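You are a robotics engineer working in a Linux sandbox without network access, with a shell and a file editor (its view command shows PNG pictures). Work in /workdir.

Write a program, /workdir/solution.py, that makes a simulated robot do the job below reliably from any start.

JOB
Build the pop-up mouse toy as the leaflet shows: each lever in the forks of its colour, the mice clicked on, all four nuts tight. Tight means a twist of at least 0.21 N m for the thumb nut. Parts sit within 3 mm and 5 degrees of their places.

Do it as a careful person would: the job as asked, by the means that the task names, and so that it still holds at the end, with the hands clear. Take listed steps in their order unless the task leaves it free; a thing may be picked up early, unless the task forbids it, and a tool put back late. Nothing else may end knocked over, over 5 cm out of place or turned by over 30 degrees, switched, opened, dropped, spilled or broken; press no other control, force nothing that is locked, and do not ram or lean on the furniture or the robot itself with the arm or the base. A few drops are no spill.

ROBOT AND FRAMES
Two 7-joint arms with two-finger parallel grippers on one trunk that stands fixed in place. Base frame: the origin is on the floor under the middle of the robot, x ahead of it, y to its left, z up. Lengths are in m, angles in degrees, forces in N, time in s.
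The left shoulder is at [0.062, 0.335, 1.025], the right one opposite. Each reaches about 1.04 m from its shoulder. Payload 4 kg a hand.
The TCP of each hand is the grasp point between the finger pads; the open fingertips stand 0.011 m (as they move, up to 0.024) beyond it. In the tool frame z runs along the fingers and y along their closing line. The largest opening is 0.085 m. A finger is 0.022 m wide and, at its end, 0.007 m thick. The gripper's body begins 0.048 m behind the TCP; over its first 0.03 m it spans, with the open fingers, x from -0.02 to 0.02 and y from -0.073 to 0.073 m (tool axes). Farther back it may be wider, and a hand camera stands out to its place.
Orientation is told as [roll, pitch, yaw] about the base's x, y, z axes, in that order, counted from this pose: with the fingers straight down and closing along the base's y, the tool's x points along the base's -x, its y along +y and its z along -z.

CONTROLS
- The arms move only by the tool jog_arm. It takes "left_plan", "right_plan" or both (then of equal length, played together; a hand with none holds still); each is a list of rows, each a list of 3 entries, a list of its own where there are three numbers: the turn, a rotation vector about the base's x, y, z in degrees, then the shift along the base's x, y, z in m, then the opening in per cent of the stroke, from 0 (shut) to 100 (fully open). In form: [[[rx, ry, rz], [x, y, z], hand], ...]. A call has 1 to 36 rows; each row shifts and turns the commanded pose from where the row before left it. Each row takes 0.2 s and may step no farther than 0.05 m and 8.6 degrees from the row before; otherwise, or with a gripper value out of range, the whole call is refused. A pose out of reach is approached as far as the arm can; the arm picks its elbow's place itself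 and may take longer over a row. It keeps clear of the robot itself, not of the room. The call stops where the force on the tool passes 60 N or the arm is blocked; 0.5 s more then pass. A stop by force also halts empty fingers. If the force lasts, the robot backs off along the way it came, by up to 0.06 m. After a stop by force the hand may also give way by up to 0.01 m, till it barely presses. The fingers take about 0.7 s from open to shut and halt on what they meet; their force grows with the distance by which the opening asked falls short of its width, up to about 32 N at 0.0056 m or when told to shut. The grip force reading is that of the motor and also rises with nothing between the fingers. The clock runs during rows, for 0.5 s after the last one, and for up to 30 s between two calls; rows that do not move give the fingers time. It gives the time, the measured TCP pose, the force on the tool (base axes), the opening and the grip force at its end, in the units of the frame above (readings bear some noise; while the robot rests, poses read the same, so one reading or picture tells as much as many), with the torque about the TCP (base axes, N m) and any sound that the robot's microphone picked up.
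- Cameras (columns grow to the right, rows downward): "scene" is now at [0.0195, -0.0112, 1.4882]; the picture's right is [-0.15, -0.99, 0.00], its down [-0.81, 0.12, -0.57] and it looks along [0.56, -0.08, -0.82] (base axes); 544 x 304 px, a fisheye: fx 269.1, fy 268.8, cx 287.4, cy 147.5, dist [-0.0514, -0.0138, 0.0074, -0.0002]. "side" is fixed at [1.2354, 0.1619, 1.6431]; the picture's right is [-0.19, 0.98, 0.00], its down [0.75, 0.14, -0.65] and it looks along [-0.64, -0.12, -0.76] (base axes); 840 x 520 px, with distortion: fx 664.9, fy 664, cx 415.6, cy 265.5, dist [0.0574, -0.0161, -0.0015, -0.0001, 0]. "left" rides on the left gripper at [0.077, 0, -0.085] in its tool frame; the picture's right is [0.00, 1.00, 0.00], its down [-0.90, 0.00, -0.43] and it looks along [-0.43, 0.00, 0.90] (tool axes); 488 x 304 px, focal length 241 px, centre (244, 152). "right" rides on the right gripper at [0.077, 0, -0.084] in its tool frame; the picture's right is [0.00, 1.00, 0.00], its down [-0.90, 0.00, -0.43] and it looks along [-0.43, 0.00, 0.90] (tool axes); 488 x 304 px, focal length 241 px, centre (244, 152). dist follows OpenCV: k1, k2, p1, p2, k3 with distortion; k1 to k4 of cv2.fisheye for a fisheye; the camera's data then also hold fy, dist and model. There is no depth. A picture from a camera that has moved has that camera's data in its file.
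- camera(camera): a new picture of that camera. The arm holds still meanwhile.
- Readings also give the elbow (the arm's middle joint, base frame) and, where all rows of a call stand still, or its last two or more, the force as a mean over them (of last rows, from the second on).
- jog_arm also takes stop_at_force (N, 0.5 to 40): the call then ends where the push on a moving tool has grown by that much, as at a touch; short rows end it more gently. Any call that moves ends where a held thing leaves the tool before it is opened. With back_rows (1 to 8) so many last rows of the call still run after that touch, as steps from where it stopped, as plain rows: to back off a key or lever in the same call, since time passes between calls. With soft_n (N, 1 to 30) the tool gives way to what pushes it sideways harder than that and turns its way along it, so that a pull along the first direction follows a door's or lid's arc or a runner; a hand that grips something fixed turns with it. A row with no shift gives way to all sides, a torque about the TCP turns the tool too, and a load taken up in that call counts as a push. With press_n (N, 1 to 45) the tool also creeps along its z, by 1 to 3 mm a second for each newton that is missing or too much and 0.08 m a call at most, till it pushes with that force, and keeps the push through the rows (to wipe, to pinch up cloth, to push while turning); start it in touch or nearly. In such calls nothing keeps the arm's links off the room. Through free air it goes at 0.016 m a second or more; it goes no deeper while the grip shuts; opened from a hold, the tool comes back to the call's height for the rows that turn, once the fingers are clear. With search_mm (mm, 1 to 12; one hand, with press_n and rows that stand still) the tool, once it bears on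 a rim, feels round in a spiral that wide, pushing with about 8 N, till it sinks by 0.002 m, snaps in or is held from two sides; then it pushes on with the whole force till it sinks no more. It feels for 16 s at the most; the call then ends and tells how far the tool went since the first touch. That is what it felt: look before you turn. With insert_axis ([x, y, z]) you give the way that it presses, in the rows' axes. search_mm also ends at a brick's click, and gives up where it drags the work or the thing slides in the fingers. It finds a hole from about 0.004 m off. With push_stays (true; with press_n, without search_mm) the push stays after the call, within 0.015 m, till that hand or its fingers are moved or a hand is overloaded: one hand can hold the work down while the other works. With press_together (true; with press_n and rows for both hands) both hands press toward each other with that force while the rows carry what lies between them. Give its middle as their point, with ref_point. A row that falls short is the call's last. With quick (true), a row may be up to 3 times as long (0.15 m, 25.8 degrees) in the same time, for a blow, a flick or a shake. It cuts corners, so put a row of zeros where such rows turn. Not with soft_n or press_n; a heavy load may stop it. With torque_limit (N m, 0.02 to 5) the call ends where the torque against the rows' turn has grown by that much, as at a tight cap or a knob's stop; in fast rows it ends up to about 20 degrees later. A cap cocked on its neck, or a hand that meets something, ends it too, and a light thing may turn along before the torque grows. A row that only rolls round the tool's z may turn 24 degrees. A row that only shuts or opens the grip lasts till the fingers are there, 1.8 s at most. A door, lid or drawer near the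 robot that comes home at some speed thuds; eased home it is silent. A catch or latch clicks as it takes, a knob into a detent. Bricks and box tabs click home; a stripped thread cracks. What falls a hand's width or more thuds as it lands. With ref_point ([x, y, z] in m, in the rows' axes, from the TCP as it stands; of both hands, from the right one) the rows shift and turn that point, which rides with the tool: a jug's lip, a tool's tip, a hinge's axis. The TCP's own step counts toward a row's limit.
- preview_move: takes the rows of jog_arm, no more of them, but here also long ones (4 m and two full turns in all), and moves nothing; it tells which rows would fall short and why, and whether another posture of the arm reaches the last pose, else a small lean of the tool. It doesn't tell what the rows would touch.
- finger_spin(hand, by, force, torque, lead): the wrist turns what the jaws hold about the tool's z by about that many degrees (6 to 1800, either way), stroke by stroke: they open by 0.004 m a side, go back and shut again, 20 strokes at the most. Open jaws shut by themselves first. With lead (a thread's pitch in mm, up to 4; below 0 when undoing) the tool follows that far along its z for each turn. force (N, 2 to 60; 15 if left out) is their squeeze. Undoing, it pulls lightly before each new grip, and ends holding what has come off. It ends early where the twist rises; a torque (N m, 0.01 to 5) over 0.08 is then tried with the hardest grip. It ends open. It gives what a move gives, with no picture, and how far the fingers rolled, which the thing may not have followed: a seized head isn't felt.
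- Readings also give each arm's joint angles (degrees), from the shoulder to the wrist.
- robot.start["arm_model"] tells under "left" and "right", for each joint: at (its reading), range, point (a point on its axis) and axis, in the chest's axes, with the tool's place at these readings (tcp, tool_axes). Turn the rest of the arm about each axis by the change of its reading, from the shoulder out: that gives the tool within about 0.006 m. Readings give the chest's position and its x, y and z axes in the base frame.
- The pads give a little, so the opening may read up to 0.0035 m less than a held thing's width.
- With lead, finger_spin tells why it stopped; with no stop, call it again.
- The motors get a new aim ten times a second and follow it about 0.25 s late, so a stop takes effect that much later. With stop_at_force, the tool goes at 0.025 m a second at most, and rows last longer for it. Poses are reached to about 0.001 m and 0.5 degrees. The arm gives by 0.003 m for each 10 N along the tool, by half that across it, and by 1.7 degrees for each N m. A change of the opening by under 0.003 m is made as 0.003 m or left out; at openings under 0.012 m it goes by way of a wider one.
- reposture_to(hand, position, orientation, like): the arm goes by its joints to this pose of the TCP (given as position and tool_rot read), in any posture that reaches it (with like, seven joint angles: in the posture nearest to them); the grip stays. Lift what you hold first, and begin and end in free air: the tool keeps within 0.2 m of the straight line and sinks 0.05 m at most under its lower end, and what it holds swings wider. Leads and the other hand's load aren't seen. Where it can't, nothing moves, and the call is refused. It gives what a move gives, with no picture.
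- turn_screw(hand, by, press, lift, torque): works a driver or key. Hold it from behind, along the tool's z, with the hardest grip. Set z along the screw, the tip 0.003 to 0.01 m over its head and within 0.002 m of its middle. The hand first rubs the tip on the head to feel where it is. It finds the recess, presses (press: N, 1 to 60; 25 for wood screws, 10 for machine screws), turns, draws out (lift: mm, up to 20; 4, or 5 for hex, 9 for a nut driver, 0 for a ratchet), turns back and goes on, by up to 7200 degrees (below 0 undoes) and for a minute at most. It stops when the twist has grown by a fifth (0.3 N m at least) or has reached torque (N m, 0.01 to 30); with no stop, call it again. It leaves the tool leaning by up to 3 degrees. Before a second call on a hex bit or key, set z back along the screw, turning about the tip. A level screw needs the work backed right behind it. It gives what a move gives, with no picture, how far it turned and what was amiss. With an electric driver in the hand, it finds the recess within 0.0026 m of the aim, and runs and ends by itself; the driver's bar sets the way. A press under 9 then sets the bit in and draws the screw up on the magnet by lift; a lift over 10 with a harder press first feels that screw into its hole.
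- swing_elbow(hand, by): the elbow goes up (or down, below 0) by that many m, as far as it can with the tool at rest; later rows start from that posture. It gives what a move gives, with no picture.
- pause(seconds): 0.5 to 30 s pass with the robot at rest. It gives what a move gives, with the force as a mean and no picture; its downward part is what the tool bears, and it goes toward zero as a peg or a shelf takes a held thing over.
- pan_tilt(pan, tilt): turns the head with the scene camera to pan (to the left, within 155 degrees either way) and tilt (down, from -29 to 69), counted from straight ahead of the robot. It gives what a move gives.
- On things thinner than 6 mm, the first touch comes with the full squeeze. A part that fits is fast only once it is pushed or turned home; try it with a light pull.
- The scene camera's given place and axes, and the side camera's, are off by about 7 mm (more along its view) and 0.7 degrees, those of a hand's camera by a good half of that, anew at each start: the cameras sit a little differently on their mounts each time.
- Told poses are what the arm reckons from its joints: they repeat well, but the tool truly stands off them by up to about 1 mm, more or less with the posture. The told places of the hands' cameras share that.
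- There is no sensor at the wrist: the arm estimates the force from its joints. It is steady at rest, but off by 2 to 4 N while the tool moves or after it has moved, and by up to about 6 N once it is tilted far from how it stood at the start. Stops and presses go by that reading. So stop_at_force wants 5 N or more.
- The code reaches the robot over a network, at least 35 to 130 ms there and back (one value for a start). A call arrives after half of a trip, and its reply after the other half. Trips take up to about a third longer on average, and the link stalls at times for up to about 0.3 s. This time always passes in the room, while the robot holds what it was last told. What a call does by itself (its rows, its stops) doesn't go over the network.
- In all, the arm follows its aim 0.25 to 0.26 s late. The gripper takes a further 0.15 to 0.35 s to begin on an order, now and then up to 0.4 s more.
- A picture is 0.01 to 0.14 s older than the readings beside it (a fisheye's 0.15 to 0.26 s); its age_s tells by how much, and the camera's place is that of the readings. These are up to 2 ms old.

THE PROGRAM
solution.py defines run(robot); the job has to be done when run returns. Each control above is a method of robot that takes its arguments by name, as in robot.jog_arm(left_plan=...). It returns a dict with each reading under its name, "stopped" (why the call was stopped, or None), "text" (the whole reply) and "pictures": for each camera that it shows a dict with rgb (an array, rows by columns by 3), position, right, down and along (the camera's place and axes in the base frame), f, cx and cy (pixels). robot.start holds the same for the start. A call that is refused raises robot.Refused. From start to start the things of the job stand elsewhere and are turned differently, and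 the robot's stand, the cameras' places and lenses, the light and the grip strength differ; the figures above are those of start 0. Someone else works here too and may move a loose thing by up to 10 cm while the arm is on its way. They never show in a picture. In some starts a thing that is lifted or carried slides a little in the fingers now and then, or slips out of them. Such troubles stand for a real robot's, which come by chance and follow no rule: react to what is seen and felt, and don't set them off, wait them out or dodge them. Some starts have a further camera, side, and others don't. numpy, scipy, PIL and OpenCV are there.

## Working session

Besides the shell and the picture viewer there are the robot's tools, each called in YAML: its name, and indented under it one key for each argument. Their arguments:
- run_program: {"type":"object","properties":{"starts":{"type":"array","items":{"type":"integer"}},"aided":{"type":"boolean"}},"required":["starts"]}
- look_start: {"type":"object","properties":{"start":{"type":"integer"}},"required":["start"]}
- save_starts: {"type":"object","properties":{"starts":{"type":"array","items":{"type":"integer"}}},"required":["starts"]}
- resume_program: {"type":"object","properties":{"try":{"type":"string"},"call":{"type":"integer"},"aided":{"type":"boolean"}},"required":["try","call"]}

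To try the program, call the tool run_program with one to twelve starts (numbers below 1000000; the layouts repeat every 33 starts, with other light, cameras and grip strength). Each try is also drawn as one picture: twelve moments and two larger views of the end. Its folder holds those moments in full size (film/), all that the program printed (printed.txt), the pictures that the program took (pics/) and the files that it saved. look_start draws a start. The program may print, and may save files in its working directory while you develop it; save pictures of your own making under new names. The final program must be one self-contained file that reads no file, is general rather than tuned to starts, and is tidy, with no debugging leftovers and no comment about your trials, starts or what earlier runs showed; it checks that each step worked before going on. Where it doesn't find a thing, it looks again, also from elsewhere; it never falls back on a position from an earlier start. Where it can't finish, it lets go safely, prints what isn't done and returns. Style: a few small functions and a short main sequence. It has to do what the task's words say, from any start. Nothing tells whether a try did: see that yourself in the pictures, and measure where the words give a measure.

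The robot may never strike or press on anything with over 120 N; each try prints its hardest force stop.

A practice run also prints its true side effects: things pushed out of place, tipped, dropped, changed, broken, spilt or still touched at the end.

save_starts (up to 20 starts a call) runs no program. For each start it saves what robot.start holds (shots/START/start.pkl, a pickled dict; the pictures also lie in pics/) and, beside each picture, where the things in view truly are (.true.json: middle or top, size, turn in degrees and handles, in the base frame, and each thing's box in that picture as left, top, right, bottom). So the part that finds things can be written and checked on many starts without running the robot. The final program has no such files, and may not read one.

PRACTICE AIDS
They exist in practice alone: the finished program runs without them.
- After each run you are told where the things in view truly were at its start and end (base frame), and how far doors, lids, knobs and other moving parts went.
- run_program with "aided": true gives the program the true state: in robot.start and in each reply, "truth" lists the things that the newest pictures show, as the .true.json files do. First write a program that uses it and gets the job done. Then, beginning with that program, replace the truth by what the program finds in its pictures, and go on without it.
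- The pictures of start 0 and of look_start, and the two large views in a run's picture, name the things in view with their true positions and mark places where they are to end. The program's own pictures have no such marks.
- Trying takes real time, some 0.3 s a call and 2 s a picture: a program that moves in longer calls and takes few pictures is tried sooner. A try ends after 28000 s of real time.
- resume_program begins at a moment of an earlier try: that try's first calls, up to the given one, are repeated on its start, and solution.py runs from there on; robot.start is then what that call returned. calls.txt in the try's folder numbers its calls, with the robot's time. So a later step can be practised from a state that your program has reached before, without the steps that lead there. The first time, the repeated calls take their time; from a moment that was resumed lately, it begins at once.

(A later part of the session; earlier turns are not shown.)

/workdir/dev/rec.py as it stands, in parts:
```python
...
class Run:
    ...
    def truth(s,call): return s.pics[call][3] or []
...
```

run_program:
  starts: [165,166,167,168]
  aided: true

```text
start 165: the program ran to its end; ended at 3572 s after 1810 calls; force stops 0; side effects: none; picture: runs/029_start165/film.png
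truly, at the start (base frame, m): toy base middle [0.7, 0.004, 0.795], turned -87.0 degrees; red paddle lever middle [0.704, 0.283, 0.78], turned -90.0 degrees; green paddle lever middle [0.743, 0.46, 0.776], turned -33.0 degrees; blue paddle lever middle [0.704, 0.219, 0.78], turned -90.0 degrees; white paddle lever middle [0.704, 0.347, 0.78], turned -90.0 degrees; wooden spacer middle [0.611, -0.499, 0.778], turned -15.0 degrees; wooden spacer middle [0.64, -0.263, 0.783], turned -90.0 degrees; wooden spacer middle [0.64, -0.327, 0.783], turned -90.0 degrees; wooden spacer middle [0.505, -0.015, 0.778], turned -124.0 degrees; cheese board middle [0.735, -0.295, 0.775], turned -90.0 degrees; mouse head middle [0.597, 0.251, 0.766], turned -108.0 degrees; mouse head middle [0.57, 0.347, 0.768], turned -90.0 degrees; mouse head middle [0.482, 0.368, 0.76], turned -138.0 degrees; mouse head middle [0.622, 0.526, 0.76], turned 87.0 degrees; thumb nut middle [0.563, -0.302, 0.762], turned -141.0 degrees; thumb nut middle [0.561, -0.074, 0.757], turned 21.0 degrees
truly, at the end (base frame, m): toy base middle [0.629, 0.208, 0.795], turned -156.0 degrees; red paddle lever middle [0.679, 0.268, 0.795], turned -156.0 degrees; green paddle lever middle [0.489, 0.25, 0.766], turned -67.0 degrees; blue paddle lever middle [0.595, 0.23, 0.795], turned -157.0 degrees; white paddle lever middle [0.688, 0.388, 0.769], turned 25.0 degrees; wooden spacer middle [0.527, 0.182, 0.792], turned -6.0 degrees; wooden spacer middle [0.565, -0.242, 0.783], turned 134.0 degrees; wooden spacer middle [0.717, 0.268, 0.792], turned 151.0 degrees; wooden spacer middle [0.744, 0.206, 0.792], turned -25.0 degrees; cheese board middle [0.524, 0.108, 0.771], turned -174.0 degrees; mouse head middle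 [0.702, 0.217, 0.815], turned -156.0 degrees; mouse head middle [0.541, 0.272, 0.786], turned -67.0 degrees; mouse head middle [0.617, 0.178, 0.815], turned -157.0 degrees; mouse head middle [0.68, 0.329, 0.76], turned 5.0 degrees; thumb nut middle [0.563, -0.302, 0.762], turned -141.0 degrees; thumb nut middle [0.606, -0.201, 0.762], turned -60.0 degrees
Looking over the table again: chaos: the held thing left the tool.
Looking over the table again: chaos: the held thing left the tool.
Looking over the table again: chaos: the held thing left the tool.
Looking over the table again: the red lever has been tipped over and is to be found anew.
Looking over the table again: the red lever has been tipped over and is to be found anew.
Looking over the table again: stopped in row 4 (right hand): the held thing left the tool; the commanded pose is now the measured one.
Looking over the table again: chaos: the held thing left the tool.
Looking over the table again: stopped in row 8 (left hand): the held thing left the tool; the commanded pose is now the measured one.
Looking over the table again: stopped in row 9 (left hand): the held thing left the tool; the commanded pose is now the measured one.
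Looking over the table again: chaos: the held thing left the tool.
Looking over the table again: chaos: the held thing left the tool.
Looking over the table again: chaos: the held thing left the tool.
Looking over the table again: no mouse is to be seen.
Looking over the table again: no way to move the mouse.
Looking over the table again: no way to move the mouse.
Looking over the table again: the toy has been pushed back to show what lies under its paddles.
Looking over the table again: no way to move the mouse.
Looking over the table again: no way to move the mouse.
Looking over the table again: no way to move the mouse.
Looking over the table again: the toy has been pushed back to show what lies under its paddles.
Looking over the table again: the fingers missed the spacer.
Looking over the table again: the spacer is not where it was.
Looking over the table again: the fingers missed the spacer.
Looking over the table again: the base has moved.
Looking over the table again: the green lever is not where it was.
Looking over the table again: the left arm fell short.
Looking over the table again: the base has moved.
Not fitted: red lever, green lever, blue lever, white lever, mouse on the red lever, mouse on the green lever, mouse on the blue lever, mouse on the white lever, rear left spacer, rear right spacer, front left spacer, front right spacer, cheese board, rear left nut, rear right nut, front left nut, front right nut

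start 166: the program ran to its end; ended at 2021 s after 986 calls; force stops 0; side effects: toy mouse3 on the floor; picture: runs/029_start166/film.png
truly, at the start (base frame, m): toy base middle [0.759, 0.074, 0.795], turned -99.0 degrees; red paddle lever middle [0.754, 0.333, 0.78], turned -90.0 degrees; green paddle lever middle [0.738, 0.522, 0.773], turned 118.0 degrees; blue paddle lever middle [0.754, 0.269, 0.78], turned -90.0 degrees; white paddle lever middle [0.754, 0.397, 0.78], turned -90.0 degrees; wooden spacer middle [0.546, -0.065, 0.759], turned 23.0 degrees; wooden spacer middle [0.69, -0.213, 0.783], turned -90.0 degrees; wooden spacer middle [0.69, -0.277, 0.783], turned -90.0 degrees; wooden spacer middle [0.542, -0.189, 0.778], turned 16.0 degrees; cheese board middle [0.785, -0.245, 0.775], turned -90.0 degrees; mouse head middle [0.617, 0.475, 0.765], turned -146.0 degrees; mouse head middle [0.62, 0.397, 0.768], turned -90.0 degrees; mouse head middle [0.546, 0.321, 0.76], turned -120.0 degrees; mouse head middle [0.587, 0.196, 0.761], turned 106.0 degrees; thumb nut middle [0.565, 0.047, 0.757], turned -77.0 degrees; thumb nut middle [0.615, -0.027, 0.757], turned -178.0 degrees
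truly, at the end (base frame, m): toy base middle [0.65, 0.076, 0.795], turned -99.0 degrees; red paddle lever middle [0.628, 0.149, 0.795], turned -99.0 degrees; green paddle lever middle [0.621, 0.105, 0.795], turned -99.0 degrees; blue paddle lever middle [0.613, 0.058, 0.795], turned -99.0 degrees; white paddle lever middle [0.606, 0.013, 0.795], turned -99.0 degrees; wooden spacer middle [0.572, -0.077, 0.778], turned 157.0 degrees; wooden spacer middle [0.69, -0.213, 0.783], turned -90.0 degrees; wooden spacer middle [0.69, -0.277, 0.783], turned -90.0 degrees; wooden spacer middle [0.542, -0.189, 0.778], turned 16.0 degrees; cheese board middle [0.785, -0.245, 0.775], turned -90.0 degrees; mouse head middle [0.669, 0.049, 0.815], turned -100.0 degrees; mouse head middle [0.676, 0.096, 0.815], turned -100.0 degrees; mouse head middle [0.687, 0.275, 0.01], turned 23.0 degrees; mouse head middle [0.683, 0.14, 0.815], turned -99.0 degrees; thumb nut middle [0.646, 0.265, 0.762], turned -74.0 degrees; thumb nut middle [0.616, -0.176, 0.762], turned 165.0 degrees
Looking over the table again: chaos: the held thing left the tool.
Looking over the table again: chaos: the held thing left the tool.
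Looking over the table again: the fingers missed the mouse.
Looking over the table again: chaos: the held thing left the tool.
Looking over the table again: no mouse is to be seen.
Looking over the table again: no mouse is to be seen.
Looking over the table again: no mouse is to be seen.
Looking over the table again: the toy has been pushed back to show what lies under its paddles.
Looking over the table again: no mouse is to be seen.
Looking over the table again: no mouse is to be seen.
Looking over the table again: no mouse is to be seen.
Looking over the table again: the toy has been pushed back to show what lies under its paddles.
Looking over the table again: no mouse is to be seen.
Looking over the table again: no mouse is to be seen.
Not fitted: mouse on the white lever, rear left spacer, rear right spacer, front left spacer, front right spacer, cheese board, rear left nut, rear right nut, front left nut, front right nut

start 167: the program ran to its end; ended at 1107 s after 521 calls; force stops 0; side effects: none; picture: runs/029_start167/film.png
truly, at the start (base frame, m): toy base middle [0.57, 0.102, 0.795], turned -93.0 degrees; red paddle lever middle [0.604, 0.383, 0.78], turned -90.0 degrees; green paddle lever middle [0.531, 0.522, 0.777], turned 76.0 degrees; blue paddle lever middle [0.604, 0.319, 0.78], turned -90.0 degrees; white paddle lever middle [0.604, 0.447, 0.78], turned -90.0 degrees; wooden spacer middle [0.474, -0.288, 0.783], turned 46.0 degrees; wooden spacer middle [0.54, -0.163, 0.783], turned -90.0 degrees; wooden spacer middle [0.54, -0.227, 0.783], turned -90.0 degrees; wooden spacer middle [0.551, -0.123, 0.783], turned 66.0 degrees; cheese board middle [0.635, -0.195, 0.775], turned -90.0 degrees; mouse head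 middle [0.63, 0.615, 0.76], turned 92.0 degrees; mouse head middle [0.47, 0.447, 0.768], turned -90.0 degrees; mouse head middle [0.418, 0.17, 0.76], turned -142.0 degrees; mouse head middle [0.386, 0.487, 0.761], turned 21.0 degrees; thumb nut middle [0.741, -0.069, 0.757], turned -65.0 degrees; thumb nut middle [0.429, -0.208, 0.763], turned 52.0 degrees
truly, at the end (base frame, m): toy base middle [0.609, 0.102, 0.795], turned -93.0 degrees; red paddle lever middle [0.578, 0.172, 0.795], turned -95.0 degrees; green paddle lever middle [0.575, 0.126, 0.795], turned -93.0 degrees; blue paddle lever middle [0.617, 0.182, 0.777], turned 177.0 degrees; white paddle lever middle [0.604, 0.447, 0.78], turned -90.0 degrees; wooden spacer middle [0.474, -0.288, 0.783], turned 46.0 degrees; wooden spacer middle [0.54, -0.163, 0.783], turned -90.0 degrees; wooden spacer middle [0.54, -0.227, 0.783], turned -90.0 degrees; wooden spacer middle [0.551, -0.123, 0.783], turned 66.0 degrees; cheese board middle [0.635, -0.195, 0.775], turned -90.0 degrees; mouse head middle [0.63, 0.615, 0.76], turned 92.0 degrees; mouse head middle [0.47, 0.447, 0.768], turned -90.0 degrees; mouse head middle [0.418, 0.17, 0.76], turned -142.0 degrees; mouse head middle [0.386, 0.487, 0.761], turned 21.0 degrees; thumb nut middle [0.741, -0.069, 0.757], turned -65.0 degrees; thumb nut middle [0.429, -0.208, 0.763], turned 52.0 degrees
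Looking over the table again: chaos: the held thing left the tool.
Looking over the table again: the fingers missed the blue lever.
Looking over the table again: the fingers missed the blue lever.
Looking over the table again: no way to move the blue lever.
Looking over the table again: no way to move the blue lever.
Looking over the table again: no way to move the blue lever.
Looking over the table again: the toy has been pushed back to show what lies under its paddles.
Looking over the table again: no way to move the blue lever.
Looking over the table again: no way to move the blue lever.
Looking over the table again: no way to move the blue lever.
Not fitted: blue lever, white lever, mouse on the red lever, mouse on the green lever, mouse on the blue lever, mouse on the white lever, rear left spacer, rear right spacer, front left spacer, front right spacer, cheese board, rear left nut, rear right nut, front left nut, front right nut

start 168: the program ran to its end; ended at 4443 s after 2149 calls; force stops 0; side effects: none; picture: runs/029_start168/film.png
truly, at the start (base frame, m): toy base middle [0.597, -0.049, 0.795], turned -89.0 degrees; red paddle lever middle [0.604, 0.233, 0.78], turned -90.0 degrees; green paddle lever middle [0.465, 0.439, 0.766], turned 113.0 degrees; blue paddle lever middle [0.604, 0.169, 0.78], turned -90.0 degrees; white paddle lever middle [0.604, 0.297, 0.78], turned -90.0 degrees; wooden spacer middle [0.395, -0.279, 0.778], turned -22.0 degrees; wooden spacer middle [0.54, -0.313, 0.783], turned -90.0 degrees; wooden spacer middle [0.54, -0.377, 0.783], turned -90.0 degrees; wooden spacer middle [0.415, -0.502, 0.778], turned 77.0 degrees; cheese board middle [0.635, -0.345, 0.775], turned -90.0 degrees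; mouse head middle [0.503, 0.154, 0.766], turned 63.0 degrees; mouse head middle [0.47, 0.297, 0.768], turned -90.0 degrees; mouse head middle [0.399, 0.292, 0.76], turned -126.0 degrees; mouse head middle [0.739, 0.066, 0.76], turned 43.0 degrees; thumb nut middle [0.466, -0.161, 0.757], turned 120.0 degrees; thumb nut middle [0.714, -0.16, 0.757], turned 158.0 degrees
truly, at the end (base frame, m): toy base middle [0.598, -0.047, 0.795], turned -90.0 degrees; red paddle lever middle [0.564, 0.021, 0.795], turned -90.0 degrees; green paddle lever middle [0.564, -0.024, 0.795], turned -91.0 degrees; blue paddle lever middle [0.564, -0.069, 0.795], turned -91.0 degrees; white paddle lever middle [0.567, -0.108, 0.797], turned -73.0 degrees; wooden spacer middle [0.58, 0.057, 0.792], turned 55.0 degrees; wooden spacer middle [0.647, 0.057, 0.792], turned -82.0 degrees; wooden spacer middle [0.647, -0.151, 0.792], turned -98.0 degrees; wooden spacer middle [0.58, -0.151, 0.792], turned 72.0 degrees; cheese board middle [0.614, -0.046, 0.824], turned -90.0 degrees; mouse head middle [0.62, -0.025, 0.815], turned -90.0 degrees; mouse head middle [0.62, -0.07, 0.814], turned -91.0 degrees; mouse head middle [0.626, -0.105, 0.793], turned -72.0 degrees; mouse head middle [0.62, 0.021, 0.815], turned -90.0 degrees; thumb nut middle [0.648, 0.057, 0.842], turned 135.0 degrees; thumb nut middle [0.548, -0.191, 0.765], turned 169.0 degrees
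Looking over the table again: chaos: the held thing left the tool.
Looking over the table again: chaos: the held thing left the tool.
Looking over the table again: chaos: the held thing left the tool.
Looking over the table again: the green lever is not where it was.
Looking over the table again: chaos: the held thing left the tool.
Looking over the table again: chaos: the held thing left the tool.
Looking over the table again: chaos: the held thing left the tool.
Looking over the table again: chaos: the held thing left the tool.
Looking over the table again: chaos: the held thing left the tool.
Looking over the table again: stopped in row 3 (left hand): the held thing left the tool; the commanded pose is now the measured one.
Looking over the table again: chaos: the held thing left the tool.
Looking over the table again: chaos: the held thing left the tool.
Looking over the table again: stopped in row 4 (right hand): the held thing left the tool; the commanded pose is now the measured one.
Looking over the table again: chaos: the held thing left the tool.
Looking over the table again: the fingers missed the nut.
Looking over the table again: chaos: the held thing left the tool.
Looking over the table again: chaos: the held thing left the tool.
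Looking over the table again: the fingers met something beside the nut.
Looking over the table again: the fingers met something beside the nut.
Looking over the table again: the fingers met something beside the nut.
Looking over the table again: the fingers met something beside the nut.
Looking over the table again: no nut is to be seen.
Looking over the table again: no nut is to be seen.
Looking over the table again: no nut is to be seen.
Looking over the table again: the fingers met something beside the base.
Looking over the table again: no nut is to be seen.
Looking over the table again: no nut is to be seen.
Looking over the table again: no nut is to be seen.
Looking over the table again: the fingers met something beside the base.
Looking over the table again: no nut is to be seen.
Looking over the table again: no nut is to be seen.
Not fitted: front right nut
```

```bash
cd /workdir/dev; python ev.py 029_start165 029_start166 029_start167 029_start168 | cut -c1-260
```

```text
## 029_start165
  CHAOS nut row 5/13   #53 t118 jog_ar r 10  p[543.7 -195.8 843.7]
     @98 nut [ 546 -136  757] base[-161 -132   10] t1/0 e2 
  CHAOS red lever row 4/13   #132 t270 jog_ar l 9  p[686.9 121.3 886.2]
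     @177 red lever [670 164 765] base[ 21 157  16] t1/0 e3; nut [ 603 -201  762] base[ -67 -203   14] t2/0 e3 
  CHAOS red lever row 7/15   #196 t393 jog_ar l 12  p[663.7 97.8 886.3]
     @241 nut [ 603 -200  762] base[ -67 -202   15] t1/0 e3; red lever [614 148 762] base[-35 146  15] t121/125 e2 
     @297 red lever [570 318 767] base[-67 318  20] t90/90 e1; nut [ 603 -200  762] base[ -66 -201   15] t1/0 e3 
     @351 red lever [ 570 -253  771] base[-104 -252   23] t2/0 e2; nut [ 604 -200  762] base[ -67 -201   14] t1/0 e2 
  SLIP red lever   #370 t741 jog_ar r 25  p[596.4 -380.9 865.5]
     @414 red lever [ 594 -334  771] base[ -83 -335   23] t0/0 e2; nut [ 603 -201  762] base[ -67 -203   14] t3/0 e3 
  CHAOS mouse row 4/14   #560 t1075 jog_ar l 9  p[549.4 392.5 811.9]
     @605 nut [ 603 -200  762] base[ -67 -201   14] t2/0 e3; mouse [574 342 770] base[-61 342  22] t0/0 e2 
  SLIP mouse   #612 t1172 jog_ar l 20  p[610.6 209.7 850.6]
     @656 mouse [634 358 765] base[  0 354  18] t100/103 e3; spacer [847 163 758] base[199 146  13] t92/0 e385 LACK ['board', 'nut', 'spacer']
  SLIP mouse   #673 t1300 jog_ar l 25  p[708.6 239.1 848.3]
     @717 nut [ 603 -200  761] base[ -67 -201   14] t1/0 e3; mouse [735 268 767] base[ 94 258  20] t85/90 e2 
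  CHAOS mouse row 14/19   #726 t1417 jog_ar l 19  p[717.4 279.5 817.4]
     @771 nut [ 603 -201  762] base[ -66 -203   14] t3/0 e3; mouse [741 293 771] base[ 98 283  22] t97/106 e1 
  CHAOS spacer row 3/14   #900 t1687 jog_ar l 8  p[613.3 54.4 905.1]
     @945 nut [ 603 -200  762] base[ -67 -201   15] t2/0 e3; spacer [541   9 777] base[-116   12   29] t1/0 e2 
  CHAOS board row 10/19   #1034 t1952 jog_ar r 15  p[649.3 -50.3 883.6]
     @1079 board [ 713 -117  783] base[  48 -125   34] t19/18 e2; nut [ 603 -200  761] base[ -66 -201   12] t2/0 e3 LACK ['mouse']
     @1123 board [ 713 -117  783] base[  47 -125   35] t19/18 e2; nut [ 603 -200  762] base[ -67 -201   15] t0/0 e3; mouse [678 -32 792] base[ 18 -38  44] t76/79 e2 
  !! plan: Mishap no way to move the mouse #1123
     @1167 board [ 714 -116  781] base[  49 -125   33] t19/18 e2; nut [ 603 -201  762] base[ -66 -203   14] t3/0 e3; mouse [679 -31 792] base[ 19 -38  43] t73/79 e3 
  !! plan: Mishap no way to move the mouse #1167
     @1211 board [ 713 -117  783] base[  48 -125   36] t18/18 e2; mouse [679 -31 792] base[ 19 -38  44] t74/79 e3 LACK ['nut']
     @1267 board [ 742 -117  782] base[  38 -125   34] t18/19 e2; mouse [717 -32 791] base[ 18 -39  42] t78/79 e2 LACK ['nut']
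  !! plan: Mishap no way to move the mouse #1267
     @1311 board [ 742 -117  783] base[  38 -125   36] t19/19 e2; mouse [717 -32 790] base[ 19 -39  43] t78/79 e2 LACK ['nut']
  !! plan: Mishap no way to move the mouse #1311
     @1355 board [ 742 -117  782] base[  40 -125   35] t19/19 e1; nut [ 603 -201  763] base[-103 -201   15] t4/0 e3; mouse [718 -31 793] base[ 20 -38  46] t70/79 e3 LACK ['spacer']
  !! plan: Mishap no way to move the mouse #1355
     @1399 board [ 740 -118  784] base[  37 -126   37] t19/19 e3; nut [ 603 -200  762] base[-105 -200   15] t2/0 e3; mouse [717 -32 789] base[ 19 -39  43] t77/79 e3; spacer [685 -38 775] base[-14 -42  28] t91/0 e63 
     @1457 board [ 771 -119  780] base[  30 -127   33] t20/18 e5; spacer [691  91 825] base[-34  88  78] t93/0 e24; mouse [866 223 765] base[149 206  18] t105/0 e187 LACK ['nut']
  !! grip: Mishap the fingers missed the spacer #1463
     @1507 board [ 773 -121  783] base[  34 -129   34] t19/18 e2; spacer [723 113 765] base[  0 108  16] t88/0 e16 LACK ['nut', 'mouse']
  !! see_part: Mishap the spacer is not where it was #1510
     @1555 board [ 773 -121  782] base[  32 -130   34] t19/18 e2; spacer [682  22 802] base[-49  19  54] t90/0 e89; mouse [754 -34 808] base[ 19 -42  60] t9/79 e1 LACK ['nut']
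  !! grip: Mishap the fingers missed the spacer #1577
     @1621 board [783 -21 772] base[ 49 -31  25] t20/19 e3; spacer [719 215 791] base[  2 209  44] t0/0 e3; mouse [646 229 760] base[-70 228  13] t115/119 e3 LACK ['red lever', 'green lever', 'blue lever', 'white lever', 'nut', 'spacer', 'mouse']
  !! see_base: Mishap the base has moved #1622
  !! draw_base: Mishap the base has moved #1622
     @1667 board [783 -21 772] base[ 49 -31  25] t19/19 e2; green lever [704 134 788] base[-18 129  41] t10/0 e2; blue lever [703  88 780] base[-23  83  33] t14/0 e2; spacer [719 215 791] base[  2 209  44] t0/0 e2; spacer [722   8 789] base[-10   2  42] t1/0 e
  !! see_part: Mishap the green lever is not where it was #1690
     @1735 board [535 116 772] base[-189  123   25] t11/12 e2; green lever [495 239 765] base[-220  248   18] t1/2 e2; nut [ 603 -200  762] base[-143 -197   14] t1/0 e3; spacer [719 273 791] base[  6 267  44] t1/0 e3; spacer [528 191 791] base[-190  198   45] 
  !! set_down: Mishap the left arm fell short #1744
  !! set_down: Mishap the left arm fell short #1745
     @1789 board [524 107 771] base[-200  114   24] t14/13 e2; green lever [489 252 766] base[-225  262   20] t1/0 e2; nut [ 604 -201  762] base[-142 -198   15] t2/0 e2; spacer [741 204 792] base[ 23 197  45] t0/0 e2; spacer [712 265 791] base[ -2 259  43] t0/
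  !! see_base: Mishap the base has moved #1803
  !! draw_base: Mishap the base has moved #1803
## 029_start166
  CHAOS white lever row 16/22   #176 t379 jog_ar l 21  p[664.8 2.1 886.8]
     @221 nut [ 615 -176  762] base[  -1 -254   12] t2/0 e1; nut [651 264 762] base[-38 187  13] t1/0 e1; spacer [571 -76 777] base[ -61 -162   28] t0/0 e1; mouse [616 272 769] base[-74 188  19] t1/0 e1; white lever [638  76 793] base[-20  -1  44] t3/3 e1 
  CHAOS mouse row 0/17   #285 t583 jog_ar l 5  p[617.1 272.7 820.2]
     @330 nut [646 264 762] base[-44 186  13] t2/0 e1; nut [ 615 -176  762] base[   0 -253   14] t2/0 e1; spacer [571 -77 778] base[ -61 -163   29] t1/0 e1; mouse [ 892 -113  761] base[ 263 -144   14] t86/1 e321 
  !! grip: Mishap the fingers missed the mouse #338
     @382 nut [ 615 -176  762] base[   0 -253   12] t2/0 e1; nut [646 263 761] base[-43 185  12] t3/0 e2; spacer [570 -77 778] base[ -62 -163   27] t1/0 e2 LACK ['mouse']
  CHAOS mouse row 4/19   #391 t810 jog_ar l 9  p[644.9 262.1 862.3]
     @436 nut [646 264 762] base[-44 185  12] t0/0 e1; nut [ 615 -176  762] base[   0 -253   13] t1/0 e1; spacer [570 -77 778] base[ -62 -163   28] t2/0 e2; mouse [595 297 765] base[-99 209  15] t125/127 e0 LACK ['mouse']
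     @576 nut [646 264 762] base[-43 185  12] t1/0 e2; nut [ 615 -176  762] base[   0 -254   13] t1/0 e1; spacer [571 -76 777] base[ -61 -162   28] t1/0 e1 LACK ['mouse']
     @620 nut [646 264 762] base[-44 186  13] t3/0 e1; nut [ 615 -176  762] base[   0 -253   14] t1/0 e1; spacer [570 -78 778] base[ -61 -164   29] t2/0 e2 LACK ['mouse']
     @664 nut [ 615 -176  762] base[   0 -254   12] t2/0 e1; nut [646 263 762] base[-43 185  12] t3/0 e2; spacer [570 -77 778] base[ -62 -163   28] t1/0 e2 LACK ['mouse']
     @722 nut [646 264 762] base[-79 179  12] t1/0 e1; nut [ 615 -176  762] base[ -38 -260   12] t1/0 e1; spacer [570 -78 778] base[ -99 -171   28] t2/0 e2 LACK ['mouse']
     @778 nut [646 264 762] base[-35 185  12] t1/0 e1; nut [ 615 -176  762] base[   7 -254   13] t2/0 e1; spacer [571 -76 777] base[ -53 -162   28] t1/0 e1 LACK ['mouse']
     @822 nut [646 264 762] base[-36 186  13] t2/0 e1; nut [ 615 -176  762] base[   7 -253   14] t1/0 e1; spacer [570 -78 778] base[ -53 -164   29] t1/0 e2 LACK ['mouse']
     @866 nut [ 615 -176  762] base[   7 -253   12] t3/0 e1; nut [646 264 762] base[-35 185  12] t2/0 e1; spacer [570 -76 778] base[ -54 -163   28] t1/0 e2 LACK ['mouse']
     @924 nut [646 264 762] base[-74 179  13] t0/0 e1; nut [ 615 -176  762] base[ -32 -260   12] t1/0 e1; spacer [570 -77 778] base[ -93 -169   27] t1/0 e2 LACK ['mouse']
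     @980 nut [646 264 762] base[-34 186  12] t1/0 e1; nut [ 615 -176  762] base[   8 -253   13] t2/0 e1; spacer [571 -76 778] base[ -52 -162   28] t1/0 e1 LACK ['mouse']
## 029_start167
  CHAOS blue lever row 7/15   #85 t178 jog_ar l 12  p[573.5 106.4 866.8]
     @130 blue lever [565 185 782] base[-9 84 32] t99/77 e11 
  !! grip: Mishap the fingers missed the blue lever #143
     @187 blue lever [575 182 785] base[ 1 81 36] t77/77 e1 
  !! grip: Mishap the fingers missed the blue lever #195
     @239 blue lever [578 183 775] base[ 4 82 25] t102/90 e1 
  !! plan: Mishap no way to move the blue lever #239
     @283 blue lever [578 181 775] base[ 4 81 26] t96/90 e1 
  !! plan: Mishap no way to move the blue lever #283
     @327 blue lever [578 181 774] base[ 4 81 24] t96/90 e1 
  !! plan: Mishap no way to move the blue lever #327
     @371 blue lever [578 181 777] base[ 4 80 27] t89/90 e1 
     @427 blue lever [615 183 773] base[ 3 82 22] t106/90 e2 
  !! plan: Mishap no way to move the blue lever #427
     @471 blue lever [616 183 773] base[ 4 83 24] t107/90 e1 
  !! plan: Mishap no way to move the blue lever #471
     @515 blue lever [617 181 778] base[ 5 81 29] t93/90 e1 
  !! plan: Mishap no way to move the blue lever #515
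## 029_start168
  CHAOS red lever row 6/13   #64 t141 jog_ar l 11  p[606.4 19.8 887.7]
     @109 red lever [590  95 767] base[ -4 145  17] t1/0 e2; nut [ 436 -170  758] base[-163 -117    7] t2/0 e1 
  SLIP red lever   #128 t266 jog_ar l 15  p[535.0 3.8 851.2]
  CHAOS red lever row 10/16   #128 t266 jog_ar l 15  p[535.0 3.8 851.2]
     @173 red lever [484  10 766] base[-111   62   15] t1/0 e2; nut [ 435 -170  757] base[-163 -116    5] t1/0 e1 
  CHAOS red lever row 0/6   #212 t442 jog_ar l 5  p[606.8 21.0 887.6]
     @257 red lever [563  18 795] base[-31  68  46] t1/0 e2; nut [ 436 -170  758] base[-163 -117    7] t1/0 e1 
  SLIP green lever   #282 t574 jog_ar l 15 {'stop_at_force': 6} p[509.7 321.9 784.3]
  !! see_part: Mishap the green lever is not where it was #286
     @331 green lever [519 233 771] base[-73 284  23] t0/0 e2; blue lever [607 159 781] base[ 13 208  30] t1/0 e2; nut [ 436 -169  758] base[-165 -117   10] t1/0 e1 
  CHAOS mouse row 14/18   #449 t829 jog_ar l 18  p[478.9 189.5 810.8]
     @494 nut [ 435 -170  758] base[-160 -120    7] t1/0 e1; mouse [546 182 766] base[-47 230  17] t99/103 e2 
  CHAOS mouse row 13/24   #503 t946 jog_ar l 18  p[454.8 101.6 810.0]
     @548 nut [ 436 -170  758] base[-162 -119    9] t2/0 e1; mouse [546 182 767] base[-48 232  17] t101/103 e2; mouse [411  27 761] base[-185   78   13] t87/89 e1 
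  CHAOS mouse row 4/21   #557 t1059 jog_ar r 9  p[503.0 186.2 820.1]
     @602 nut [ 436 -170  758] base[-160 -121    7] t2/0 e1; mouse [544 176 767] base[-49 224  18] t78/85 e2; mouse [411  27 760] base[-183   76   10] t84/89 e1 
  CHAOS mouse row 0/26   #652 t1250 jog_ar r 5  p[411.9 25.4 809.6]
     @697 nut [ 436 -170  758] base[-162 -121   10] t1/0 e1; mouse [429  53 760] base[-167  101   13] t100/103 e1 
  CHAOS mouse row 4/21   #762 t1443 jog_ar l 9  p[538.0 125.4 865.7]
     @807 nut [ 436 -169  758] base[-160 -120    7] t1/0 e1; mouse [509 202 771] base[-84 251  21] t1/0 e2 
  SLIP mouse   #846 t1608 jog_ar l 11  p[420.8 281.7 805.2]
     @890 nut [ 435 -169  757] base[-162 -119    7] t1/0 e1 
  SLIP mouse   #906 t1728 jog_ar l 8  p[398.5 289.5 821.2]
  CHAOS mouse row 3/9   #906 t1728 jog_ar l 8  p[398.5 289.5 821.2]
     @951 nut [ 436 -170  758] base[-160 -120    7] t1/0 e1 
  CHAOS nut row 2/14   #1135 t2163 jog_ar r 7  p[684.1 -65.2 874.9]
     @1180 nut [ 435 -170  757] base[-164 -120    9] t1/0 e1; nut [ 688 -165  758] base[  89 -118    6] t180/180 e1 
  SLIP nut   #1203 t2318 jog_ar r 16  p[469.5 -331.1 812.2]
     @1247 nut [ 435 -170  757] base[-162 -120    4] t3/0 e1; nut [ 469 -323  763] base[-130 -273   10] t180/180 e1 
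  CHAOS nut row 23/27   #1291 t2560 jog_ar r 27  p[579.7 -326.5 813.7]
     @1336 nut [ 569 -344  785] base[ -33 -295   32] t89/90 e2 
  !! grip: Mishap the fingers missed the nut #1344
     @1388 nut [ 545 -333  763] base[ -55 -284   12] t3/0 e2 
  CHAOS nut row 9/23   #1397 t2778 jog_ar r 14  p[566.5 -80.9 875.0]
     @1442  LACK ['nut']
  CHAOS nut row 7/24   #1451 t2891 jog_ar r 12  p[478.7 -143.3 847.6]
     @1496 nut [ 507 -160  758] base[ -90 -111    6] t179/90 e32 LACK ['nut']
  !! grip: Mishap the fingers met something beside the nut #1503
     @1547 nut [ 507 -160  757] base[ -90 -113    6] t179/90 e36 LACK ['nut']
  !! grip: Mishap the fingers met something beside the nut #1552
     @1596 nut [ 507 -160  757] base[ -89 -113    6] t178/90 e38 LACK ['nut']
  !! grip: Mishap the fingers met something beside the nut #1603
     @1647 nut [ 508 -160  758] base[ -91 -113    8] t178/90 e38 LACK ['nut']
  !! grip: Mishap the fingers met something beside the nut #1652
     @1696 nut [ 507 -160  758] base[ -89 -112    6] t179/90 e39 LACK ['nut']
     @1781  LACK ['nut']
     @1825  LACK ['nut']
     @1869  LACK ['nut']
  !! grip: Mishap the fingers met something beside the base #1874
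  !! draw_base: Mishap the fingers met something beside the base #1874
     @1918  LACK ['nut']
     @1962  LACK ['nut']
     @2006  LACK ['nut']
     @2050  LACK ['nut']
  !! grip: Mishap the fingers met something beside the base #2055
  !! draw_base: Mishap the fingers met something beside the base #2055
     @2099  LACK ['nut']
     @2143  LACK ['nut']
```

```bash
cd /workdir/dev; export OMP_NUM_THREADS=1 OPENBLAS_NUM_THREADS=1; grep -n "#27[5-9] \|#28[0-9] " ../runs/029_start166/log.txt | cut -c1-250; sed -n "$(grep -n '#277 ' ../runs/029_start166/log.txt | cut -d: -f1),+14p" ../runs/029_start166/log.txt | grep -v '#' | cut -c1-200; python - <<'E'
from rec import *
r=Run('029_start166')
for c in sorted(r.pics):
    if 270<c<335: print(c,[(t['centre'],t['tilt']) for t in r.truth(c) if 'mouse' in t['name']])
E
python ev.py 025_start150 | head -8 | cut -c1-200; ls ../runs/025_start150; grep -n "SLIP\|left the tool" ../runs/025_start150/log.txt | cut -c1-300
```

```text
464:  #275 t564 jog_ar l 4  p[691.2 138.0 876.0] r[0.3 -0.1 149.4] F[-0.5 1.7 -0.7] M[-0.32 -0.01 -0.07] g85.3 q[10 59 -20 45 17 79 6]  
475:  #277 t568 jog_ar l 8  p[544.5 320.8 829.3] r[2.1 0.5 -173.7] F[-1.2 2.0 0.4] M[-0.47 -0.18 -0.09] g85.3 q[-8 38 -13 96 8 45 -13]  
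484:  #279 t573 jog_ar l 14  p[542.0 318.4 831.2] r[-14.8 -24.1 121.2] F[-0.4 0.6 0.9] M[-0.27 -0.22 0.02] g85.3 q[9 44 -14 93 42 62 15]  
494:  #281 t576 jog_ar l 4  p[543.0 316.3 831.9] r[-15.3 -26.7 120.9] F[1.1 0.6 -0.5] M[-0.05 0.13 0.07] g36.3 q[11 46 -14 92 43 64 15]  
495:  #282 t578 jog_ar l 2  p[537.4 314.1 805.9] r[-15.6 -27.1 121.1] F[0.5 -0.1 1.6] M[-0.17 -0.03 0.18] g36.3 q[11 48 -14 93 45 62 11]  
496:  #283 t580 jog_ar l 8 {'stop_at_force': 7} p[541.9 316.8 781.5] r[-15.5 -27.2 121.1] F[1.1 -0.2 1.5] M[-0.21 -0.03 0.11] g36.3 q[12 51 -13 93 46 60 10]  
497:  #284 t581 jog_ar l 3  p[543.4 315.9 785.2] r[-15.8 -27.1 121.2] F[1.1 -1.4 5.0] M[0.23 0.02 0.14] g20.4 q[12 50 -13 92 46 60 10]  
499:  #285 t583 jog_ar l 5  p[617.1 272.7 820.2] r[-6.4 -5.9 113.7] F[0.1 1.3 -0.2] M[-0.17 -0.02 0.01] g27.3 q[-4 49 -26 82 34 56 33]  heard: thud, thud
501:  #286 t585 jog_ar l 3  p[617.1 272.8 820.4] r[-6.4 -5.9 113.7] F[0.4 1.1 -0.6] M[-0.16 0.04 -0.02] g0.0 q[-4 49 -26 82 34 56 33]  
505:  #287 t586 jog_ar l 3  p[617.1 272.8 820.4] r[-6.4 -5.9 113.7] F[0.4 1.1 -0.6] M[-0.16 0.04 -0.01] g6.1 q[-4 49 -26 82 34 56 33]  
506:  #288 t587 jog_ar l 2  p[616.7 272.2 885.1] r[-6.4 -5.9 113.7] F[-0.3 0.5 -1.3] M[-0.17 -0.04 0.02] g6.1 q[-5 44 -28 78 31 64 36]  
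507:  #289 t590 repost l   p[400.3 560.0 1000.4] r[0.2 -0.2 -155.0] F[0.2 1.2 -1.0] M[-0.17 -0.08 -0.02] g6.1 q[-39 17 -6 95 2 68 8]  
    settle mouse 0.67 0.1s
    settle mouse 0.46 0.1s
    settle mouse 0.68 0.3s
    settle mouse 0.56 0.3s
see_part mouse [541.4 331.8 762.7 -100.3 6.6 -159.7] d[1.0 -0.6 0.7][-3.1 6.4 1.5] err[0.3 -1.7 0.2] yaw-129.7 tilt 100.2/103
    settle lever tray 0.86 0.0s
see_around 0.0s lever tray d[0.2 -2.0 -1.5][0.3 0.3 -0.1]
plan 0.8s mouse left w22 pick [542.2 317.9 781.8 -165.2 24.1 -58.7] lean 28 put [656.3 334.6 777.7 -180.0 -50.0 104.0] lean 50 final True
    settle mouse 0.72 0.1s
    settle mouse 0.44 0.1s
    settle mouse 0.72 0.3s
    settle mouse 0.71 0.3s
see_part mouse [541.5 331.5 763.3 -103.7 16.2 -162.8] d[0.1 -0.3 0.6][6.2 -8.0 -2.4] err[0.3 -1.9 0.2] yaw-132.8 tilt 103.1/103
276 [([0.617, 0.475, 0.765], 103), ([0.62, 0.397, 0.768], 0), ([0.546, 0.321, 0.76], 103), ([0.692, 0.138, 0.815], 1)]
278 [([0.617, 0.475, 0.765], 103), ([0.62, 0.397, 0.768], 0), ([0.546, 0.321, 0.76], 103), ([0.692, 0.138, 0.815], 1)]
280 [([0.617, 0.475, 0.765], 103), ([0.62, 0.397, 0.768], 0), ([0.546, 0.321, 0.76], 103), ([0.692, 0.138, 0.815], 1)]
294 [([0.614, 0.475, 0.765], 103), ([0.615, 0.395, 0.768], 0), ([0.687, 0.275, 0.01], 103), ([0.692, 0.138, 0.815], 1)]
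296 [([0.614, 0.475, 0.765], 103), ([0.615, 0.395, 0.768], 0), ([0.687, 0.275, 0.01], 103), ([0.692, 0.138, 0.815], 1)]
298 [([0.614, 0.475, 0.765], 103), ([0.615, 0.395, 0.768], 0), ([0.687, 0.275, 0.01], 103), ([0.692, 0.138, 0.815], 1)]
300 [([0.614, 0.475, 0.765], 103), ([0.615, 0.395, 0.768], 0), ([0.687, 0.275, 0.01], 103), ([0.692, 0.138, 0.815], 1)]
302 [([0.614, 0.475, 0.765], 103), ([0.615, 0.395, 0.768], 0), ([0.687, 0.275, 0.01], 103), ([0.692, 0.138, 0.815], 1)]
304 [([0.614, 0.475, 0.765], 103), ([0.615, 0.395, 0.768], 0), ([0.687, 0.275, 0.01], 103), ([0.692, 0.138, 0.815], 1)]
306 [([0.614, 0.475, 0.765], 103), ([0.615, 0.395, 0.768], 0), ([0.687, 0.275, 0.01], 103), ([0.692, 0.138, 0.815], 1)]
308 [([0.614, 0.475, 0.765], 103), ([0.615, 0.395, 0.768], 0), ([0.687, 0.275, 0.01], 103), ([0.692, 0.138, 0.815], 1)]
310 [([0.614, 0.475, 0.765], 103), ([0.615, 0.395, 0.768], 0), ([0.687, 0.275, 0.01], 103), ([0.692, 0.138, 0.815], 1)]
313 [([0.614, 0.475, 0.765], 103), ([0.615, 0.395, 0.768], 0), ([0.687, 0.275, 0.01], 103), ([0.692, 0.138, 0.815], 1)]
315 [([0.614, 0.475, 0.765], 103), ([0.615, 0.395, 0.768], 0), ([0.687, 0.275, 0.01], 103), ([0.692, 0.138, 0.815], 1)]
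317 [([0.614, 0.475, 0.765], 103), ([0.615, 0.395, 0.768], 0), ([0.687, 0.275, 0.01], 103), ([0.692, 0.138, 0.815], 1)]
319 [([0.614, 0.475, 0.765], 103), ([0.615, 0.395, 0.768], 0), ([0.687, 0.275, 0.01], 103), ([0.692, 0.138, 0.815], 1)]
321 [([0.614, 0.475, 0.765], 103), ([0.615, 0.395, 0.768], 0), ([0.687, 0.275, 0.01], 103), ([0.692, 0.138, 0.815], 1)]
323 [([0.614, 0.475, 0.765], 103), ([0.615, 0.395, 0.768], 0), ([0.687, 0.275, 0.01], 103), ([0.692, 0.138, 0.815], 1)]
325 [([0.614, 0.475, 0.765], 103), ([0.615, 0.395, 0.768], 0), ([0.687, 0.275, 0.01], 103), ([0.692, 0.138, 0.815], 1)]
327 [([0.614, 0.475, 0.765], 103), ([0.615, 0.395, 0.768], 0), ([0.687, 0.275, 0.01], 103), ([0.692, 0.138, 0.815], 1)]
329 [([0.614, 0.475, 0.765], 103), ([0.615, 0.395, 0.768], 0), ([0.687, 0.275, 0.01], 103), ([0.692, 0.138, 0.815], 1)]
334 [([0.614, 0.475, 0.765], 103), ([0.615, 0.395, 0.768], 0), ([0.687, 0.275, 0.01], 103), ([0.692, 0.138, 0.815], 1)]
## 025_start150
  SLIP mouse   #208 t399 jog_ar l 28  p[652.6 29.3 887.9]
     @252 nut [ 472 -169  758] base[-155  -76    7] t0 ?; spacer [ 538 -337  782] base[ -91 -245   29] t1 ? LACK ['mouse']
     @416 nut [ 471 -169  757] base[-155  -76    7] t0 ?; spacer [ 538 -338  782] base[ -91 -246   30] t1 ? LACK ['mouse']
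     @460 nut [ 471 -170  757] base[-156  -77    6] t2 ?; spacer [ 537 -338  782] base[ -92 -247   31] t1 ? LACK ['mouse']
     @504 nut [ 472 -169  758] base[-155  -77    8] t0 ?; spacer [ 537 -338  781] base[ -92 -246   31] t1 ? LACK ['mouse']
     @562 nut [ 471 -169  755] base[-196  -72    5] t1 ?; spacer [ 538 -337  782] base[-133 -243   30] t1 ? LACK ['mouse']
     @620 nut [ 472 -169  757] base[-165  -73    8] t1 ?; spacer [ 538 -338  782] base[-104 -244   32] t1 ?; mouse [344 -72 806] base[-289   28   56] t92 ? 
calls.txt
film
film.png
log.txt
pics
printed.txt
rec.pkl
solution.py
378:  #208 t399 jog_ar l 28  p[652.6 29.3 887.9] r[2.9 4.0 135.5] F[0.5 -0.1 -1.3] M[0.08 0.25 0.15] g0.0 q[29 55 10 49 -13 75 25] STOP row 20 (left hand): the held thing left the tool heard: thud
379:!! line_up: Mishap stopped in row 20 (left hand): the held thing left the tool; the commanded pose is now the measured one
380:!! build: Mishap stopped in row 20 (left hand): the held thing left the tool; the commanded pose is now the measured one
```

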